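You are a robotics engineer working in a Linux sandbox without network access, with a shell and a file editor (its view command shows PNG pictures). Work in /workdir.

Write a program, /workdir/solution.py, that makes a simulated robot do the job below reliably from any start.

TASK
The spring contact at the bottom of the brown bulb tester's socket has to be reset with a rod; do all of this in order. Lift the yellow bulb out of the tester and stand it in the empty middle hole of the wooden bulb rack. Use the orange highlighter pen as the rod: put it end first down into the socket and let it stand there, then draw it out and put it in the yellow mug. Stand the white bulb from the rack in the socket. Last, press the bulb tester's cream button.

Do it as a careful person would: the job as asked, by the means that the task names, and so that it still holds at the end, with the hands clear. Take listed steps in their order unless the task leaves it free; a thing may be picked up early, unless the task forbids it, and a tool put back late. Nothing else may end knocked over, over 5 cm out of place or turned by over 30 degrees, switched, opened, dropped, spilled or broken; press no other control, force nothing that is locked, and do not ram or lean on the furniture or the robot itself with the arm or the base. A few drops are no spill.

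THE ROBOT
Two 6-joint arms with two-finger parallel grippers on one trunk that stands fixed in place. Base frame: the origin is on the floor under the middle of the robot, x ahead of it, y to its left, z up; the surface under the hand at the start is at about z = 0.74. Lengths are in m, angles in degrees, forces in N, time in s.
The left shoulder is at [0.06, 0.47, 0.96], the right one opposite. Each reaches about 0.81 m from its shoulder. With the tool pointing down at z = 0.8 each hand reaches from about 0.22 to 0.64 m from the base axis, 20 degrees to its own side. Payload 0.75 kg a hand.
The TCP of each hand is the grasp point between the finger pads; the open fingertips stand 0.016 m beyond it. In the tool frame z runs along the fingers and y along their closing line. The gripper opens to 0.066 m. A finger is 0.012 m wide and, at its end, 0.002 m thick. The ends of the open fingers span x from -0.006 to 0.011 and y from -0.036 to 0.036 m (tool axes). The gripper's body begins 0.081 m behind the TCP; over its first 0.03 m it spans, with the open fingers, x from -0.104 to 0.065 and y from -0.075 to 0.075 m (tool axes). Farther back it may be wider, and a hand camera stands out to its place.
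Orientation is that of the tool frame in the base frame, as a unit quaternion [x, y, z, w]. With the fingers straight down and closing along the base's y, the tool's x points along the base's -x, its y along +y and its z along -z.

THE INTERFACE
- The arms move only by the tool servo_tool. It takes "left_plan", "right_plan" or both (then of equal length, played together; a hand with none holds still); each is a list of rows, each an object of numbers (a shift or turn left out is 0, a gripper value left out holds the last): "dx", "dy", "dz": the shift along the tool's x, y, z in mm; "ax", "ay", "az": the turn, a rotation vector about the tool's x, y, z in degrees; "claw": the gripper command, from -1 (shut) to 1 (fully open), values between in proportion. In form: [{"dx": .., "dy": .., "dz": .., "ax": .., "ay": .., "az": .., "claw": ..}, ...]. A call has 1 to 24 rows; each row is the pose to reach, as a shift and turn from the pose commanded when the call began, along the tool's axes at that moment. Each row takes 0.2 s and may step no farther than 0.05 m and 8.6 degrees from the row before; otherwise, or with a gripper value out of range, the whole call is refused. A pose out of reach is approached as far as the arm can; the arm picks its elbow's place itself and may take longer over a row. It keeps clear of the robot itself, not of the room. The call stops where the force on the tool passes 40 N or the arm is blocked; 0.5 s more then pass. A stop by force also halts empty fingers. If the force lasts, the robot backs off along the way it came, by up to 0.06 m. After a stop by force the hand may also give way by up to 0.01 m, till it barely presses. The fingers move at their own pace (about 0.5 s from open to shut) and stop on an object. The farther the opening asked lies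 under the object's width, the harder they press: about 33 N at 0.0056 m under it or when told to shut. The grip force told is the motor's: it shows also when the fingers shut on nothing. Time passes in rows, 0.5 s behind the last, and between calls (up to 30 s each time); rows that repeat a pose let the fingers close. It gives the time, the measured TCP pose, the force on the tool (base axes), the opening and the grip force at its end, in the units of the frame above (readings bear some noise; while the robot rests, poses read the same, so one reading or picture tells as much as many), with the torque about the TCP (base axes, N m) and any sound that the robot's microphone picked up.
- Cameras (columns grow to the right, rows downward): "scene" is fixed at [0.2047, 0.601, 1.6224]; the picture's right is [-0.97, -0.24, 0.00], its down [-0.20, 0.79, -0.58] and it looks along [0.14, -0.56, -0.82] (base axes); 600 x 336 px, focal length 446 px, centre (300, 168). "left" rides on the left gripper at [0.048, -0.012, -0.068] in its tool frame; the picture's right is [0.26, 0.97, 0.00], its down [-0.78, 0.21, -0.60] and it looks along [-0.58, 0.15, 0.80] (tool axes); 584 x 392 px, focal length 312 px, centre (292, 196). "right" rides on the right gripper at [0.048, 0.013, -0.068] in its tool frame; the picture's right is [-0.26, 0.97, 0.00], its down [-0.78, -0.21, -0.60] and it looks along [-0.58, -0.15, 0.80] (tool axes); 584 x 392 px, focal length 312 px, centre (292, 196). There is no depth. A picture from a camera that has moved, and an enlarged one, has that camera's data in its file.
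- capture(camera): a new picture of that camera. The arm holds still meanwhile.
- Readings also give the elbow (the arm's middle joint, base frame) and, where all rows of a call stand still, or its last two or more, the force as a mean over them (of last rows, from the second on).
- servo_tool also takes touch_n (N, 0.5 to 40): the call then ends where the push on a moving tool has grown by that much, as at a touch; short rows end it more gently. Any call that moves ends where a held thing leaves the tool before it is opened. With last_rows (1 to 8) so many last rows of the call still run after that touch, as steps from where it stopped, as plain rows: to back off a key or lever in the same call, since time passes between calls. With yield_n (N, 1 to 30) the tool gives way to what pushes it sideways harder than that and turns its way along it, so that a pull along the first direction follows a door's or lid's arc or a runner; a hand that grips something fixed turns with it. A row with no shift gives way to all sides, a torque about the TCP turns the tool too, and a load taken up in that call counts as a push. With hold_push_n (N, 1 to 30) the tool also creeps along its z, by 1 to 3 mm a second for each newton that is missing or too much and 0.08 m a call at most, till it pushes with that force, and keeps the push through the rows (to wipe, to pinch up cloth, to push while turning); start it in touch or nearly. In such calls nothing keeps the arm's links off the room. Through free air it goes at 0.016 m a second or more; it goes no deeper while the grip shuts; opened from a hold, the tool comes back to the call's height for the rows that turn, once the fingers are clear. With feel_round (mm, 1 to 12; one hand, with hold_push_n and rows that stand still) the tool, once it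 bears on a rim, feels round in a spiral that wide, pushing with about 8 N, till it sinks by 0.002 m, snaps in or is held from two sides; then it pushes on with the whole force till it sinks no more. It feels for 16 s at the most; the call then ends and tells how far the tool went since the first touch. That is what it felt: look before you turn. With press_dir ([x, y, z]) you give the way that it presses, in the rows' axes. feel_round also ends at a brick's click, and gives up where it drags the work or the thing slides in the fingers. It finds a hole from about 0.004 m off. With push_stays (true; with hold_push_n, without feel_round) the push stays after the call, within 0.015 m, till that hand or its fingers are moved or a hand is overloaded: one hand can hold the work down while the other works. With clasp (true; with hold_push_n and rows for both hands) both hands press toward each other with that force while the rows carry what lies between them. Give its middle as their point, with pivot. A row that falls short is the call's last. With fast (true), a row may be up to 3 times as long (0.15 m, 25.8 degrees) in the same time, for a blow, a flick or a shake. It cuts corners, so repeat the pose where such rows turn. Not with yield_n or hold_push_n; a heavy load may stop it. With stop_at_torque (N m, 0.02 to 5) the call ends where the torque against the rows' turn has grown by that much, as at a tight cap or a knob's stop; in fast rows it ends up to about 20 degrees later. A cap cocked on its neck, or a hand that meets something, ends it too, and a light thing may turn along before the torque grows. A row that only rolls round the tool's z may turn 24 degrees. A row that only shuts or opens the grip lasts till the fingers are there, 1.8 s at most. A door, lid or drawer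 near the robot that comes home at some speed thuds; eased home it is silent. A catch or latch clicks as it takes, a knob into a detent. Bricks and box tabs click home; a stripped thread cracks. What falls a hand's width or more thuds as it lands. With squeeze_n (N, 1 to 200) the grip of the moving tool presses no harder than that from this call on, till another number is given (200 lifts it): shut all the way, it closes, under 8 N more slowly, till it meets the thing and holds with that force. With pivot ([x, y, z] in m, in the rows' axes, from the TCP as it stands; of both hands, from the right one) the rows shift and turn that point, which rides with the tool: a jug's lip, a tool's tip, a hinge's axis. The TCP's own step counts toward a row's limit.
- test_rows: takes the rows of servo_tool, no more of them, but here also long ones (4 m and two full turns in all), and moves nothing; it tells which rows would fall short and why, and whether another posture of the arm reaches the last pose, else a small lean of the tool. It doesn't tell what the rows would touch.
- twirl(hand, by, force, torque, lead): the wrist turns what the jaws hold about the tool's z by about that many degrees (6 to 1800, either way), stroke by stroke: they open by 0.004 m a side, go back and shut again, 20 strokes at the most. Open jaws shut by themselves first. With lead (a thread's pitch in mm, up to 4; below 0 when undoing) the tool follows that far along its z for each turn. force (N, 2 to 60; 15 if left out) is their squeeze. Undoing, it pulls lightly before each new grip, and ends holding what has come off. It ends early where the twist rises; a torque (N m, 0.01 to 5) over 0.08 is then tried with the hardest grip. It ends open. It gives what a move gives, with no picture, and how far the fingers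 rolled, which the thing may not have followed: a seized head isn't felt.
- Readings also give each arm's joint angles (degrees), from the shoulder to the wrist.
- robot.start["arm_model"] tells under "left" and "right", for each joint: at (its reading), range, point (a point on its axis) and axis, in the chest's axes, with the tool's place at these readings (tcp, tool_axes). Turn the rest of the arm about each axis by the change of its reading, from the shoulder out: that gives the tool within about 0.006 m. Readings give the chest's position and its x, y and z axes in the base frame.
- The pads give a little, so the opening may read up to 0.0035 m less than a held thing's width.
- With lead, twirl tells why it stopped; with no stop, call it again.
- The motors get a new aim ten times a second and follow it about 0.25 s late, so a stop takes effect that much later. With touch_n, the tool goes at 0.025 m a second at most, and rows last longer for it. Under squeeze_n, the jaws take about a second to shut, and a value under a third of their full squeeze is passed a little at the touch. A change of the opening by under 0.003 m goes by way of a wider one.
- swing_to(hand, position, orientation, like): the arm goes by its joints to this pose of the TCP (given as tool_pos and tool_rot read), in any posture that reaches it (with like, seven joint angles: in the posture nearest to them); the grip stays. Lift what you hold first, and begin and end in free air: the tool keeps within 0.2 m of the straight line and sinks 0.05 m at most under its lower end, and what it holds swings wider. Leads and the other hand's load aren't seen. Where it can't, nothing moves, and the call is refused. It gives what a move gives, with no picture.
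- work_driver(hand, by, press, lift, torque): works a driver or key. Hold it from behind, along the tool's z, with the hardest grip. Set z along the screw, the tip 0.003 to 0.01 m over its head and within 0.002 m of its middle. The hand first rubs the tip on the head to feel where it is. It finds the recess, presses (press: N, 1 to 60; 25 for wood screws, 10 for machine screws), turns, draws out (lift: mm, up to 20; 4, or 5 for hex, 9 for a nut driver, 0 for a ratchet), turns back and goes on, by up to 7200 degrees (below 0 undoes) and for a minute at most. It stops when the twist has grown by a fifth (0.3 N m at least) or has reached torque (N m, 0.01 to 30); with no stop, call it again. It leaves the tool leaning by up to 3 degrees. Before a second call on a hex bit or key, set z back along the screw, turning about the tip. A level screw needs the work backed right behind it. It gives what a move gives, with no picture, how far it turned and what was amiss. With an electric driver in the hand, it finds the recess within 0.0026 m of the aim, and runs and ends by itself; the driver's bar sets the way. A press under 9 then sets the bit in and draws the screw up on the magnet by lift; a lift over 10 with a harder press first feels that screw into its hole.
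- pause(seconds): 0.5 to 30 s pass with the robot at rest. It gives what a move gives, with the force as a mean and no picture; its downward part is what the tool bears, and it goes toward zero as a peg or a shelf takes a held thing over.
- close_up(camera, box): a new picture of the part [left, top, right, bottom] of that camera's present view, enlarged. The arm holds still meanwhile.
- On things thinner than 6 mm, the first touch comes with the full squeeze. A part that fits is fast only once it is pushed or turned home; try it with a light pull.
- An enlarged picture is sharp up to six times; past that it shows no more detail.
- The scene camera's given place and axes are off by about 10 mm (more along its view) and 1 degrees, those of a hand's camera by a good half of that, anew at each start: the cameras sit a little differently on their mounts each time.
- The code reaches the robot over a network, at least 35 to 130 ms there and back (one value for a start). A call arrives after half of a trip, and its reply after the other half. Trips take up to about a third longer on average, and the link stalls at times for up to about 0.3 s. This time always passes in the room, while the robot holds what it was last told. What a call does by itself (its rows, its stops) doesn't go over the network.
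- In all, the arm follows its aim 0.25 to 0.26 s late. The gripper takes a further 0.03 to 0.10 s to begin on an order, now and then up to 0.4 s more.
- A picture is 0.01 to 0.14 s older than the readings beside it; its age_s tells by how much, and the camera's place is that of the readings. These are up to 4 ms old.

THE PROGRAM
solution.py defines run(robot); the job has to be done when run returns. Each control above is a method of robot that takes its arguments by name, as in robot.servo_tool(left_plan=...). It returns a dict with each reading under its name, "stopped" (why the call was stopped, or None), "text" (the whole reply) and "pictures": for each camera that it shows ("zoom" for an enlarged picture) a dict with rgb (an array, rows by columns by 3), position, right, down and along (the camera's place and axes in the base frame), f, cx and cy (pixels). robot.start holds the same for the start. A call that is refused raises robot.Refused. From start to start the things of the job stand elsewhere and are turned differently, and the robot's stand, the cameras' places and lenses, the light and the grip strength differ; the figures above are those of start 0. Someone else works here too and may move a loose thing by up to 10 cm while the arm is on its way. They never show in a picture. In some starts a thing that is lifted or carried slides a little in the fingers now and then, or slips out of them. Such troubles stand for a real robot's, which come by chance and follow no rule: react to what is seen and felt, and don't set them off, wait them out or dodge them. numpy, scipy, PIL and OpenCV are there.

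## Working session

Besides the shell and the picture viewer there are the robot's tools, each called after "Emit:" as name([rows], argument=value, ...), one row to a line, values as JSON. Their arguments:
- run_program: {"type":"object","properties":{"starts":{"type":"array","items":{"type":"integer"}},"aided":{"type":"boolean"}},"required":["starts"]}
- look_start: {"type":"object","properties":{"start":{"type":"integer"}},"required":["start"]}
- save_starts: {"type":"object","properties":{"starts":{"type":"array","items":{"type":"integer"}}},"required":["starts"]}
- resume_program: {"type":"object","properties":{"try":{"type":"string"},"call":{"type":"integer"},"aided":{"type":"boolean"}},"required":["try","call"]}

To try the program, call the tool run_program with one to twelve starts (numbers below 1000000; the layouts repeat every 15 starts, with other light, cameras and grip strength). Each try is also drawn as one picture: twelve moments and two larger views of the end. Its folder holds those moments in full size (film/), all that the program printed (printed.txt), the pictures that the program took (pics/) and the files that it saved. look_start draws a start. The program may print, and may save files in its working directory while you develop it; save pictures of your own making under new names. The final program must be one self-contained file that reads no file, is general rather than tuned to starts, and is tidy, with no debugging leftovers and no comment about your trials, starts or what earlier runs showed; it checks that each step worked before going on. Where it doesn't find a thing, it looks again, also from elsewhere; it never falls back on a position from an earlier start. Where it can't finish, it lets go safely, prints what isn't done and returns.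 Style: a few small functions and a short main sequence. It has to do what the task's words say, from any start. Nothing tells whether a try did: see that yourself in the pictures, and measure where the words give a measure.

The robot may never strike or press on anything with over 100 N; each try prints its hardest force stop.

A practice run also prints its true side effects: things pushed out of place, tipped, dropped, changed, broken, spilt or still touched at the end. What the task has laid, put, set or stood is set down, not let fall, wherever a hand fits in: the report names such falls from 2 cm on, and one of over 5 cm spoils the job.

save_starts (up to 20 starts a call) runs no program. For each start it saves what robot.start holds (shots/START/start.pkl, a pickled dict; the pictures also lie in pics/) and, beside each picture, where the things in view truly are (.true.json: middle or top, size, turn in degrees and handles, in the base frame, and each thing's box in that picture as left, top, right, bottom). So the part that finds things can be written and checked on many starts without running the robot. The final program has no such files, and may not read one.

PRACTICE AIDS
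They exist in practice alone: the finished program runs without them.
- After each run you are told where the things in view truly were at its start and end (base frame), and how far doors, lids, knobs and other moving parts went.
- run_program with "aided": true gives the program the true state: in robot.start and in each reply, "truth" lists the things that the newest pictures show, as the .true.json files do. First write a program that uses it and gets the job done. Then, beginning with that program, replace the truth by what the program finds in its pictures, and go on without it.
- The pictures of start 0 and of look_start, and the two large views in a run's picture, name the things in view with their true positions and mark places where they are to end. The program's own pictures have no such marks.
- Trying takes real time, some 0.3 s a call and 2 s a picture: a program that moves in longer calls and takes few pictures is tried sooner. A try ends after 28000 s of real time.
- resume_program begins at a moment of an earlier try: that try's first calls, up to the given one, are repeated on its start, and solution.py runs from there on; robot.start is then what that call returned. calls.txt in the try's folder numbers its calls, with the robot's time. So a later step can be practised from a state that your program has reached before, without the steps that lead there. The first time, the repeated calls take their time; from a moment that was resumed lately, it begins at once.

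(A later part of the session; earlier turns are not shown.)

```bash
cd /workdir; cat build.sh; wc -l src/*.py; cat src/a_arm.py src/b_view.py
```

```text
#!/bin/bash
# usage: build.sh [experiment.py]
cd /workdir
cat src/*.py dev/hook.py > dev/prog.py
cat dev/prog.py ${1:-dev/wrap.py} > solution.py
python3 -m py_compile solution.py
python3 dev/names.py
  205 src/a_arm.py
  146 src/b_view.py
   92 src/c_shape.py
  128 src/d_things.py
   17 src/e_poses.py
   50 src/f_plan.py
   88 src/f_zhand.py
  240 src/g_job.py
  966 total
"""Reset the bulb tester's contact with the highlighter, change its bulb and press its button.

The left hand does the work. The right hand's camera watches each insertion from two sides, so
that the held thing is steered by its seen offset from the hole, not by the arm's readings.
"""
from contextlib import suppress
from dataclasses import dataclass, field, replace
from functools import cached_property
from itertools import combinations, product
from operator import itemgetter

import cv2
import numpy as np
from scipy.spatial.transform import Rotation

UP = np.array([0.0, 0.0, 1.0])
TABLE = 0.74
OPEN, TIP = 0.066, 0.016


class Failed(Exception):
    """A step cannot be done."""


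# ---------------------------------------------------------------- geometry

def norm(v):
    return float(np.linalg.norm(v))


def unit(v):
    v = np.asarray(v, float)
    return v / np.maximum(np.linalg.norm(v, axis=-1, keepdims=True), 1e-12)


def flat(v):
    return np.asarray(v) * [1, 1, 0]


def turn(rotation_vector):
    return cv2.Rodrigues(np.asarray(rotation_vector, float))[0]


def turn_vector(matrix):
    return Rotation.from_matrix(matrix).as_rotvec()


def angle(a, b):
    return float(np.degrees(np.arccos(np.clip(unit(a) @ unit(b), -1, 1))))


def swing(a, b):
    """The smallest turn that takes direction a to direction b."""
    return turn(unit(np.cross(a, b + np.array([1e-9, 2e-9, 0]))) * np.radians(angle(a, b)))


def bearing(v):
    return float(np.degrees(np.arctan2(v[1], v[0])))


def heading(azimuth, dip=0.0):
    a, d = np.radians([azimuth, dip])
    return np.array([np.cos(a) * np.cos(d), np.sin(a) * np.cos(d), -np.sin(d)])


def tool(azimuth, lean, roll=0.0):
    """Tool axes whose fingers lean from straight down toward an azimuth."""
    return Rotation.from_euler("ZYZ", [azimuth, 180 - lean, roll], degrees=True).as_matrix()


def robust_fit(residuals, start, scales, noise):
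    """Minimise outlier-laden residuals; the unknowns have a standard normal prior."""
    x, eye = np.array(start, float), np.eye(len(start))
    for scale in scales:
        r = residuals(x)
        slope = np.array([(residuals(x + 1e-3 * e) - r) / 1e-3 for e in eye]).T
        step = np.zeros(len(x))
        for _ in range(6):
            weight = (noise * max(scale, 1) * (1 + ((r + slope @ step) / scale) ** 2)) ** -2.0
            step = -np.linalg.solve((slope.T * weight) @ slope + eye, slope.T @ (weight * r) + x)
        x += step
    return x


# ---------------------------------------------------------------- arms

class Arm:
    """One arm: its kinematics, its calibration and moves that allow for the joints' friction."""

    LIMITS = np.array([[-170, -90, 8, -170, 10, -170], [170, 78, 160, 170, 122, 170]])

    def __init__(self, robot, side, readings):
        self.robot, self.side, self.readings = robot, side, readings
        model = robot.start["arm_model"][side]
        points = np.array(model["point"][1::2] + [model["tcp"]]) + robot.start["chest position"]
        self.shoulder, self.links = points[0], np.linalg.norm(np.diff(points, axis=0), axis=1)
        self.zero, self.clicks = np.zeros(6), 0
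        # How far the command must be off each joint to hold it, and how much farther to turn it.
        self.sag = np.radians([0, -1, 0.1, 0, -0.35, 0])
        self.friction = np.radians([0.14, 1.25, 0.3, 0.15, 0.15, 0.15])
        place, axes = self.aim = self.reading()
        picture = robot.start["pictures"][side]
        self.mount = (picture["position"] - place) @ axes, axes.T @ camera_axes(picture)

    def read(self, name):
        return np.array(self.readings[f"{self.side}_{name}"])

    def reading(self):
        return self.read("tool_pos"), Rotation.from_quat(self.read("tool_rot")).as_matrix()

    def forward(self, joints):
        upper, fore = (turn(joints[0] * UP) @ turn([0, pitch, 0]) for pitch in np.cumsum(joints[1:3]))
        axes = fore @ turn(joints[3] * UP) @ turn([0, joints[4], 0]) @ turn(joints[5] * UP)
        return self.shoulder + self.links @ [upper[:, 2], fore[:, 2], axes[:, 2]], axes

    def inverse(self, place, axes):
        """Joint angles for a pose, elbow up; the elbow is straight where it is out of reach."""
        a, b, hand = self.links
        wrist = place - hand * axes[:, 2] - self.shoulder
        yaw = np.arctan2(wrist[1], wrist[0])
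        bend = np.arccos(np.clip((wrist @ wrist - a * a - b * b) / (2 * a * b), -1, 1))
        pitch = np.radians(angle(wrist, UP)) - np.arctan2(b * np.sin(bend), a + b * np.cos(bend))
        m = (turn(yaw * UP) @ turn([0, pitch + bend, 0])).T @ axes
        return np.r_[yaw, pitch, bend, np.arctan2([m[1, 2], norm(m[:2, 2]), m[2, 1]], [m[0, 2], m[2, 2], -m[2, 0]])]

    def room(self, joints):
        """How many degrees these joint angles are from their limits."""
        return ((np.degrees(joints - self.zero) - self.LIMITS) * [[1], [-1]]).min()

    def joints(self):
        return self.inverse(*self.reading()) + self.zero

    def pose(self):
        return self.forward(self.joints())

    def send(self, poses, **claw):
        """Command these poses, one to a row. False if the call was stopped or fell short."""
        for first in range(0, len(poses), 24):
            place, axes = self.aim
            rows = []
            for p, a in poses[first:first + 24]:
                row = np.r_[1000 * (p - place) @ axes, np.degrees(turn_vector(axes.T @ a))]
                rows.append(dict(zip(("dx", "dy", "dz", "ax", "ay", "az"), row.tolist()), **claw))
            self.readings.update(self.robot.servo_tool(**{f"{self.side}_plan": rows}))
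            self.aim = p, a
            self.clicks += self.readings["text"].count("click")
            if self.readings["stopped"] or "out of reach" in self.readings["text"]:
                self.aim = self.reading()
                return False
        return True

    def follow(self, path):
        """Go along joint angles, commanding ahead of the friction; then ease off, or the joints creep on."""
        path = np.clip(path, *np.radians(self.LIMITS) + self.zero)
        ways = np.clip(np.diff(path, axis=0) * len(path) / 0.001, -1, 1)
        poses = [self.aim]
        for joints, way in zip([*path[1:], *[path[-1]] * 3], [*ways, ways[-1], ways[-1], 0]):
            poses += between(poses[-1], self.forward(joints + self.sag + way * self.friction - self.zero), 0.045, 8)
        done = self.send(poses[1:])
        if done:
            short = np.clip(path[-1] - self.joints(), -0.008, 0.008)
            self.sag += 0.25 * short * np.abs(ways[-1])
            self.friction += 0.02 * short * ways[-1]
        return done

    def move(self, place, axes, step=0.008, straight=True):
        """Go to a pose. Friction can pass for a force and stop the arm, so it goes on while it gains ground."""
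        for _ in range(4):
            first, last, distance = self.joints(), self.inverse(place, axes), norm(place - self.pose()[0])
            if straight:
                path = [first] + [self.inverse(*pose) for pose in between(self.pose(), (place, axes), step, 4)]
            else:
                path = np.linspace(first, last, int(max(distance, norm(last - first) / 4) / step) + 2)
            if self.follow(path) or norm(place - self.pose()[0]) > distance - 0.002:
                break

    def travel(self, place, axes):
        """Go to a pose by turning all joints evenly."""
        self.move(place, axes, 0.035, straight=False)

    def camera(self, joints):
        place, axes = self.forward(joints)
        return place + axes @ self.mount[0], axes @ self.mount[1]

    def look(self, at=None, span=None):
        """A picture from this hand; with a point, one enlarged to so many metres around it."""
        self.readings.update(self.robot.pause(seconds=0.5))
        eye, axes = self.camera(self.joints())
        if at is not None:
            whole = View(self.robot.start["pictures"][self.side], eye, axes)
            half = whole.size / 2 * np.clip(whole.f * span / norm(at - eye) / whole.size[1], 1 / 6, 0.9)
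            middle = np.clip(whole.project(at), half, whole.size - half)
            box = [int(v) for v in np.r_[middle - half, middle + half]]
            return View(self.robot.close_up(camera=self.side, box=box)["pictures"]["zoom"], eye, axes)
        return View(self.robot.capture(camera=self.side)["pictures"][self.side], eye, axes)


def between(first, last, metres, degrees):
    """Poses from just after the first to the last, in steps no longer than given."""
    twist = turn_vector(last[1] @ first[1].T)
    count = int(max(norm(last[0] - first[0]) / metres, np.degrees(norm(twist)) / degrees)) + 1
    return [(first[0] + part * (last[0] - first[0]), turn(part * twist) @ first[1])
            for part in np.arange(1, count + 1) / count]


# ---------------------------------------------------------------- pictures

def camera_axes(picture):
    return np.array([picture["right"], picture["down"], picture["along"]]).T


def sample(image, pixels):
    """The image's values at an array of pixel positions; zero outside of it."""
    grid = pixels.reshape(len(pixels), -1, 2).astype(np.float32)
    return cv2.remap(image, grid, None, cv2.INTER_LINEAR).reshape(*pixels.shape[:-1], -1)


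class View:
    """A picture with the place and the axes of its camera."""

    WAYS = 16

    def __init__(self, picture, eye, axes):
        self.rgb, self.f, self.eye, self.axes = np.asarray(picture["rgb"]), picture["f"], eye, axes
        self.centre = np.array([picture["cx"], picture["cy"]]) - 0.5
        self.size = np.array(self.rgb.shape[1::-1])

    @cached_property
    def colours(self):
        """Hue, saturation and value, with the pale bench top taken as white."""
        smooth = cv2.GaussianBlur(self.rgb.astype(np.float32), (0, 0), 1.0)
        white = np.median(smooth[smooth.min(2) >= np.percentile(smooth.min(2), 75)], axis=0)
        return cv2.cvtColor(smooth / white, cv2.COLOR_RGB2HSV)

    @cached_property
    def slopes(self):
        smooth = cv2.GaussianBlur(np.sqrt(self.rgb.astype(np.float32) * 400), (0, 0), 1.0)
        return [cv2.Sobel(smooth, cv2.CV_32F, *d, scale=1 / 8) for d in ((1, 0), (0, 1))]

    @cached_property
    def edges(self):
        """For each direction, how clear an edge across it lies at or next to each pixel."""
        ways = np.arange(self.WAYS, dtype=np.float32) * np.pi / self.WAYS
        maps = [cv2.dilate(clearness(*self.slopes, np.cos(way), np.sin(way)), None) for way in ways]
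        return [np.pad(edges[1:-1, 1:-1], 1, constant_values=0.3) for edges in maps]

    def project(self, points):
        local = (points - self.eye) @ self.axes
        return self.centre + self.f * local[..., :2] / np.maximum(local[..., 2:], 1e-3)

    def local_rays(self, pixels):
        return np.insert((pixels - self.centre) / self.f, 2, 1.0, axis=-1)

    def meet(self, pixels, level, normal=UP):
        """Where the rays through these pixels meet a plane."""
        rays = self.local_rays(pixels) @ self.axes.T
        return self.eye + rays * ((level - self.eye @ normal) / (rays @ normal))[..., None]

    def trace(self, points, tangents):
        """Pixels of outline points and the directions across the outline there."""
        pixels = self.project(points)
        return pixels, unit(self.project(points + 1e-4 * tangents) - pixels)[:, ::-1] * [1, -1]

    def votes(self, pixels, across, reach):
        """How well an outline lies on edges, for each shift of it by up to so many pixels."""
        ways = np.rint(np.arctan2(across[:, 1], across[:, 0]) * self.WAYS / np.pi).astype(int) % self.WAYS
        size = (2 * reach + 1,) * 2
        return sum(cv2.getRectSubPix(self.edges[w], size, p) for w, p in zip(ways, pixels.tolist())) / len(ways)

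    def nearest_edges(self, pixels, across, reach):
        """For each outline point: how far across it the best edge lies, and its clearness."""
        steps = np.linspace(-reach, reach, int(8 * reach) + 1)
        slopes = [sample(slope, pixels[:, None] + steps[:, None] * across[:, None]) for slope in self.slopes]
        edge = cv2.GaussianBlur(clearness(*slopes, *across.T[:, :, None, None]), (9, 1), 2)
        peaks = edge[:, 1:-1] * (edge[:, 1:-1] >= np.maximum(edge[:, :-2], edge[:, 2:]))
        best = np.argmax(peaks * np.exp(-(steps[1:-1] / reach) ** 2), axis=1)
        return steps[best + 1], peaks[np.arange(len(best)), best]


def clearness(dx, dy, u, v):
    """From 0 to 1: how clearly the colour changes in the direction (u, v), and in no other."""
    right, wrong = (np.sqrt(np.einsum("...c,...c", d, d) / 3) for d in (dx * u + dy * v, dy * u - dx * v))
    edge = np.maximum(right - 1.5 * wrong, 0)
    return edge / (edge + 2)


def feature_matches(views, masks):
    """The picture number and camera ray of each feature, and the pairs of features that look alike."""
    sift, matcher, features, looks = cv2.SIFT_create(1500, contrastThreshold=0.02), cv2.BFMatcher(), [], []
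    for number, (view, mask) in enumerate(zip(views, masks)):
        keys, look = sift.detectAndCompute(cv2.cvtColor(view.rgb, cv2.COLOR_RGB2GRAY), mask)
        looks.append((len(features), np.sqrt(look / look.sum(1, keepdims=True))))
        features += [(number, ray) for ray in unit(view.local_rays(cv2.KeyPoint_convert(keys) - 0.25))]
    pairs = [(i + best.queryIdx, j + best.trainIdx) for (i, a), (j, b) in combinations(looks, 2)
             for best, second in matcher.knnMatch(a, b, k=2) if best.distance < 0.75 * second.distance]
    return *map(np.array, zip(*features)), np.transpose(pairs)


FINGER_CORNERS = np.array([[0.008, -0.0335, 0.016], [0.008, 0.0335, 0.016]])


def finger_mask(views):
    """The fingers are what stays dark in all pictures of a hand's camera."""
    grey = np.max([view.rgb.mean(2) for view in views], axis=0).astype(np.uint8)
    dark = np.uint8(grey < 0.85 * cv2.threshold(grey, 0, 1, cv2.THRESH_OTSU)[0])
    return dark & cv2.dilate(cv2.erode(dark, np.ones((5, 5))), np.ones((9, 9)))


def finger_corners(arm, fingers):
    """The pixels of the two fingertips' corners in a mask of the open fingers."""
    view = View(arm.robot.start["pictures"][arm.side], *arm.mount)
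    labels = cv2.connectedComponents(fingers)[1]
    corners = []
    for corner in FINGER_CORNERS:
        u, v = view.project(corner - [0, 0, 0.028]).astype(int)
        near = labels[v - 20:v + 20, u - 20:u + 20].ravel()
        pixels = np.argwhere(labels == 1 + np.bincount(near, minlength=2)[1:].argmax())[:, ::-1]
        corners.append(pixels[np.argmax(view.meet(pixels, corner[1], np.eye(3)[1]) @ [1, 0, 1])])
    return view.local_rays(np.array(corners))[:, :2]


def calibrate(arms, shots):
    """Find each arm's joint zeros and camera mount from (arm, joint angles, view) shots.

    The rays to a feature must meet, at one distance for all pairs, and the fingertips lie where they are seen.
    """
    fingers = {arm: finger_mask([view for a, _, view in shots if a is arm]) for arm in arms}
    masks = [1 - cv2.dilate(fingers[arm], np.ones((9, 9))) for arm, _, _ in shots]
    picture, rays, pairs = feature_matches([view for _, _, view in shots], masks)
    order = np.argsort(pairs.ravel())
    shared = np.diff(pairs.ravel()[order]) == 0
    corners = np.vstack([finger_corners(arm, fingers[arm]) for arm in arms])
    given, leeway = [arm.mount for arm in arms], np.repeat([0.015, 0.04, 0.005, 0.008], 3)

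    def residuals(x):
        for arm, (place, axes), change in zip(arms, given, x.reshape(2, -1) * leeway):
            arm.zero, arm.mount = change[:6], (place + change[6:9], turn(change[9:]) @ axes)
        eyes, axes = map(np.array, zip(*[arm.camera(joints + arm.zero) for arm, joints, _ in shots]))
        a, b = np.einsum("nij,nj->ni", axes[picture], rays)[pairs]
        normals = np.cross(np.subtract(*eyes[picture][pairs]), [b, a])
        off_line = (normals[0] * a).sum(1) / np.sqrt((normals ** 2).sum((0, 2)))
        nearness = ((normals * np.cross(a, b)).sum(2) / (normals ** 2).sum(2)).ravel()
        tips = np.vstack([(FINGER_CORNERS - arm.mount[0]) @ arm.mount[1] for arm in arms])
        off_tips = (tips[:, :2] / tips[:, 2:] - corners).ravel()
        return shots[0][2].f * np.r_[off_line, 0.08 * np.diff(nearness[order])[shared], off_tips / 3]

    noise = np.repeat([3, 0.25], [pairs.shape[1] + shared.sum(), corners.size])
    left_over = residuals(robust_fit(residuals, np.zeros(24), (20, 10, 6, 4, 3, 2, 1.5, 1, 1), noise))
    return np.mean(np.abs(left_over) < 1) > 0.15
```

```bash
cd /workdir; cat src/f_zhand.py src/g_job.py
```

```text
# ---------------------------------------------------------------- hands

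class Hand(Arm):
    """An arm that grips and carries things. It knows where its load sits, in tool axes."""

    load = load_origin = load_axis = None

    def above(self, place, axes):
        """The pose at travelling height over a place, drawn in as far as the arm's reach asks."""
        place = flat(place) + HIGH * UP
        while self.inverse(place, axes)[2] < np.radians(35):
            place = place + 0.005 * unit(flat(self.shoulder - place))
        return place, axes

    def rise(self):
        if self.pose()[0][2] < HIGH - 0.02:
            self.move(*self.above(*self.pose()), step=0.02)

    def park(self):
        self.rise()
        self.travel(*pose_of(PARK[self.side]))

    def grip(self, width):
        self.send([self.aim], claw=float(np.clip(2 * width / OPEN - 1, -1, 1)))

    def holds(self):
        return bool(self.load and self.read("grasp_force") > 2 and 0.8 < self.read("grip_width") / self.load.radius < 2.5)

    def note_load(self, thing):
        place, axes = self.pose()
        self.load, self.load_origin, self.load_axis = thing, (thing.origin - place) @ axes, thing.axis @ axes

    def upright(self):
        """Tool axes with which the load stands upright."""
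        return swing(self.load_axis, UP)

    def grasp(self, thing, axes):
        for _ in range(3):
            self.move(thing.handle(axes), axes)
            if norm(self.pose()[0] - thing.handle(axes)) < 0.0025:
                break
        if thing.lies():  # narrowed fingers get farther down
            self.grip(2 * thing.radius + 0.003)
            self.move(thing.origin + thing.hold * thing.axis - axes @ [0.003, 0, 0.005], axes)
        self.grip(0)
        self.note_load(thing)

    def carry(self, foot, axes, step=0.004, tries=1):
        """Bring the load's foot to a place."""
        for _ in range(tries):
            if not self.holds() or norm((self.load.foot() - foot) * [1, 1, 0.2]) < 0.0009:
                break
            self.move(foot - axes @ (self.load_origin - self.load.depth * self.load_axis), axes, step)
            place, now = self.pose()
            self.load.origin, self.load.axis = place + now @ self.load_origin, now @ self.load_axis

    def lower(self, hole, axes):
        """Bring the load to just over a hole; from there into its mouth; and if it goes in, to the floor."""
        height = self.load.foot()[2] - hole.origin[2]
        if height > -0.004:
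            self.carry(hole.origin + 0.004 * UP, axes, tries=4)
        if -0.004 < height < 0.014:
            self.carry(hole.origin - 0.009 * UP, axes, step=0.001)
        if self.load.foot()[2] < hole.origin[2] - 0.004:
            self.carry(hole.foot() - 0.003 * UP, axes, step=0.002)

    def let_go(self, thing):
        """Open, back away from a thing and park."""
        self.grip(thing.opening())
        place, axes = self.pose()
        self.move(place - 0.07 * axes[:, 2], axes)
        self.park()
        self.grip(OPEN)
        self.load = None

    def push(self, point, axes, degrees):
        """Push down on a point with shut fingers by sending the soft joints past it. True if it clicks."""
        touch, clicks = point - axes @ [0.009, 0, TIP], self.clicks
        self.grip(0)
        self.move(touch + 0.012 * UP, axes)
        self.move(touch, axes, step=0.003)
        path = self.joints() + np.linspace(0, degrees * np.radians([0, 1, 0.4, 0, 0.3, 0]), 10)
        self.follow(path)
        self.follow(path[::-1])
        self.move(touch + 0.012 * UP, axes)
        return self.clicks > clicks


# ---------------------------------------------------------------- the work

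class Bench:
    """The two arms, the things before them, and the ways to handle these."""

    def __init__(self, robot):
        readings = dict(robot.start)
        self.left, self.right = Hand(robot, "left", readings), Hand(robot, "right", readings)
        self.socket = Thing("socket", SOCKET, BROWN, 0.078, 0.023, 0.014, sides=((27, 22, 0.43), (-30, 22, 0.43)))
        self.cup = Thing("rack's middle hole", CUP, WOOD, 0.026, 0.016, 0.014, sides=((6, 26, 0.36), (-44, 24, 0.36)))
        self.mug = Thing("mug", MUG, YELLOW, 0.095, 0.085, 0.039, sides=((40, 28, 0.4), (-3, 28, 0.4)))
        self.button = Thing("button", BUTTON, BROWN, 0.056, 0.003, 0.011)
        self.pen = Thing("highlighter", PEN, ORANGE, 0.008, 0.061, 0.0085, hold=0.042, away=(0.07, 0, -0.08))
        self.blue = Thing("blue bulb", replace(BULB, lowest=-0.036), BLUE, 0.088, 0.078, 0.03)
        self.yellow = Thing("yellow bulb", BULB, AMBER, 0.133, 0.078, 0.03, home=self.socket)
        self.white = Thing("white bulb", BULB, WOOD, 0.088, 0.078, 0.03, opposite=self.blue,
                           home=replace(self.cup, name="rack's end hole"))

    # ---- seeing

    def survey(self):
        """Calibrate both arms from pictures of the bench, then find the things on it."""
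        self.left.park()
        shots = []
        for arm in (self.right, self.left):
            for row in SURVEY[arm.side]:
                arm.travel(*pose_of(row))
                view = arm.look()
                shots.append((arm, arm.joints(), view))
        if not calibrate((self.left, self.right), shots):
            raise Failed("the pictures of the bench do not agree")
        self.seek(self.yellow, self.white, self.cup, self.button, self.mug)

    def seek(self, *things):
        """Look for things from one place after another."""
        self.left.park()
        for row in LOOKOUTS:
            self.right.travel(*pose_of(row))
            view = self.right.look()
            things = [thing for thing in things if not thing.find(self.right, view)]
            if not things:
                return
        raise Failed(f"the {things[0].name} is not to be seen")

    def watch(self, thing, hole):
        """See from two sides how a thing stands against a hole, whose place is taken as given."""
        views, hand, middle = [], [], hole.origin + 0.045 * UP
        for side in hole.sides:
            self.right.travel(*watch_pose(self.right, middle, *side))
            views.append(self.right.look(middle, 0.17))
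            hand.append(self.left.pose()[0])
            seen = replace(hole)
            if not seen.spot(views[-1:], 0.025):
                return False
            views[-1].eye += hole.origin - seen.origin
        views[0].eye += (hand[1] - hand[0]) * self.left.holds()
        hole.sides = hole.sides[::-1]
        return thing.spot(views, 0.025, 15, hole) or thing.spot(views, 0.045, 66, hole)

    def rests_in(self, thing, hole):
        """Note whether a thing that has been let go is in a hole. True if it is on the floor of it."""
        thing.origin, thing.axis = thing.seated(hole).origin, UP
        if hole is self.mug:
            self.right.travel(*watch_pose(self.right, hole.origin, 0, 40, 0.4))
            mouth = hole.origin + np.mgrid[-0.027:0.027:30j, -0.027:0.027:30j, 0:1].squeeze().T
            seen = thing.patch.covers(self.right.look(), mouth).mean() > 0.02
        else:
            seen = self.watch(thing, hole)
        thing.hole = hole if seen and thing.stands_in(hole, hole.depth) else None
        return seen and thing.stands_in(hole, 0.005)

    # ---- planning

    def others(self, thing):
        """What the hand has to keep clear of when it is at a thing."""
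        return [bulb for bulb in (self.yellow, self.white, self.blue) if bulb.name != thing.name], self.mug

    def choose_grip(self, thing, hole):
        """The awkwardness and the tool axes of the best way to take a thing and set it into a hole."""
        tilts = range(54, 91, 6) if thing.lies() else range(32, 57, 4)
        others, choices = self.others(thing), []
        for tilt, roll in product(tilts, [0] if thing is self.pen else range(0, 360, 15)):
            there, _ = best_axes(self.left, thing.seated(hole), tool(0, tilt, roll), others)
            for end in thing.ends():
                here, axes = best_axes(self.left, end, tool(0, tilt, roll), others)
                choices.append((here + there, axes, end.shape, end.axis))
        cost, axes, thing.shape, thing.axis = min(choices, key=itemgetter(0))
        return cost, axes

    def choose_place(self, arm, thing):
        """Foot and tool axes for laying the held thing clear of the mug, where the left hand can take it well."""
        others, choices = self.others(thing), []
        for x, y, azimuth in product((0.25, 0.3), (-0.04, 0, 0.04), range(0, 360, 30)):
            laid = replace(thing, origin=np.array([x, y, TABLE + thing.radius]), axis=heading(azimuth))
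            laying, axes = best_axes(arm, laid, arm.upright(), others)
            taking = min(awkwardness(self.left, end, tool(bearing(end.axis), 0), others)
                         for end in replace(laid, hold=self.pen.hold).ends())
            crowding = (0.16 / norm(flat(laid.origin - self.mug.origin))) ** 8
            choices.append((laying + min(taking, 100) + crowding, laid.foot(), axes))
        return min(choices, key=itemgetter(0))[1:]

    # ---- handling

    def go_over(self, arm, place, axes):
        """Bring one hand over a place, with the other out of its way."""
        (self.right if arm is self.left else self.left).park()
        arm.rise()
        arm.travel(*arm.above(place, axes))

    def approach(self, arm, thing, axes):
        """Bring the open hand before a thing, guided by its own camera. False if the thing is gone."""
        arm.grip(thing.opening())
        self.go_over(arm, thing.handle(axes) + axes @ thing.away, axes)
        for part in (1, 0.5):
            arm.move(thing.handle(axes) + part * axes @ thing.away, axes, step=0.012)
            if not thing.spot([arm.look()], 0.025 * part, 6, thing.hole):
                return False
        return True

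    def take(self, arm, thing, axes):
        """Grip a thing and lift it clear. If its hole comes along, it is set back."""
        if not self.approach(arm, thing, axes):
            return False
        arm.grasp(thing, axes)
        foot, hole = thing.foot(), thing.hole
        arm.carry(foot + ((hole.depth + 0.014) * thing.axis if hole else 0.04 * UP), axes)
        if hole and arm.holds() and not (self.watch(thing, hole) and thing.hangs_over(hole)):
            arm.carry(foot, axes)
            return False
        return arm.holds()

    def put(self, thing, hole):
        """Lower the held thing into a hole, lining it up by sight. True once it stands on the floor."""
        arm = self.left
        cost, axes = best_axes(arm, thing.seated(hole), arm.upright(), self.others(thing))
        if cost == np.inf:
            self.lay_down(arm)
            return False
        self.go_over(arm, hole.origin, axes)
        arm.carry(hole.origin + 0.028 * UP, axes, step=0.012)
        for attempt in range(10):
            hidden = thing.origin[2] < hole.origin[2]
            if not (arm.holds() and (hidden or self.watch(thing, hole))):
                return False
            if thing.stands_in(hole, 0.003 + 0.0003 * attempt):
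                return True
            arm.note_load(thing)
            if angle(thing.axis, UP) > 15:
                return False
            axes = swing(axes @ arm.load_axis, UP) @ axes
            arm.lower(hole, axes)
        return False

    def lay_down(self, arm):
        foot, axes = self.choose_place(arm, arm.load)
        self.go_over(arm, foot, axes)
        arm.carry(foot, axes, step=0.008)
        arm.grip(arm.load.opening())

    def bring_in_reach(self, thing):
        """Move a thing that lies awkwardly, with whichever hand gets at it best."""
        choices = [(*best_axes(arm, end, tool(0, tilt), self.others(thing)), arm, end)
                   for arm in (self.left, self.right) for tilt in range(50, 131, 10)
                   for end in thing.ends() + replace(thing, hold=0).ends()]
        cost, axes, arm, end = min(choices, key=itemgetter(0))
        if cost == np.inf:
            raise Failed(f"neither hand can get at the {thing.name}")
        if self.take(arm, end, axes):
            self.lay_down(arm)
        arm.let_go(end)

    def fetch(self, thing, hole):
        """Get a thing into the left hand, starting over whenever it is moved away or slips."""
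        for attempt in range(8):
            if not thing.hole:
                self.seek(thing)
            if thing.lies() and hole is self.mug:  # the mug needs a grip from above, so stand it up first
                self.transfer(thing, self.socket)
            cost, axes = self.choose_grip(thing, hole)
            if thing.lies() and cost > 7.5 + attempt:
                self.bring_in_reach(thing)
            elif cost == np.inf:
                break
            elif self.take(self.left, thing, axes):
                return
            else:
                self.left.let_go(thing)
                if thing.hole:
                    self.rests_in(thing, thing.hole)
        raise Failed(f"the {thing.name} cannot be picked up")

    def transfer(self, thing, hole):
        """Move a thing into a hole and see that it stays there."""
        for _ in range(6):
            if self.left.holds():
                self.seek(hole)
            else:
                self.fetch(thing, hole)
            if self.put(thing, hole) or not self.left.holds():
                self.left.let_go(thing)
                if self.rests_in(thing, hole):
                    return
        raise Failed(f"the {thing.name} does not stay in the {hole.name}")

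    def press(self, button):
        """Push a button, harder each time, till it clicks."""
        for degrees in (2.5, 3.5, 5):
            _, axes = best_axes(self.left, button, tool(0, 40), self.others(button))
            clicked = self.approach(self.left, button, axes) and self.left.push(button.origin, axes, degrees)
            self.left.let_go(button)
            if clicked:
                return
            self.seek(button)
        raise Failed("the button does not click")

    def clear_away(self):
        """Lay down whatever is still held, and take both hands out of the way."""
        for arm in (self.right, self.left):
            if arm.holds():
                self.lay_down(arm)
                arm.let_go(arm.load)
        self.go_over(self.left, *pose_of(REST))


def run(robot):
    bench = Bench(robot)
    steps = [("finding the things", bench.survey),
             ("standing the yellow bulb in the rack", bench.transfer, bench.yellow, bench.cup),
             ("standing the highlighter in the socket", bench.transfer, bench.pen, bench.socket),
             ("putting the highlighter in the mug", bench.transfer, bench.pen, bench.mug),
             ("standing the white bulb in the socket", bench.transfer, bench.white, bench.socket),
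             ("pressing the button", bench.press, bench.button)]
    for number, (_, step, *things) in enumerate(steps):
        try:
            step(*things)
        except (Failed, robot.Refused) as trouble:
            print(f"Not done, as {trouble}:", "; ".join(name for name, *_ in steps[number:]))
            break
    with suppress(robot.Refused):
        bench.clear_away()
```

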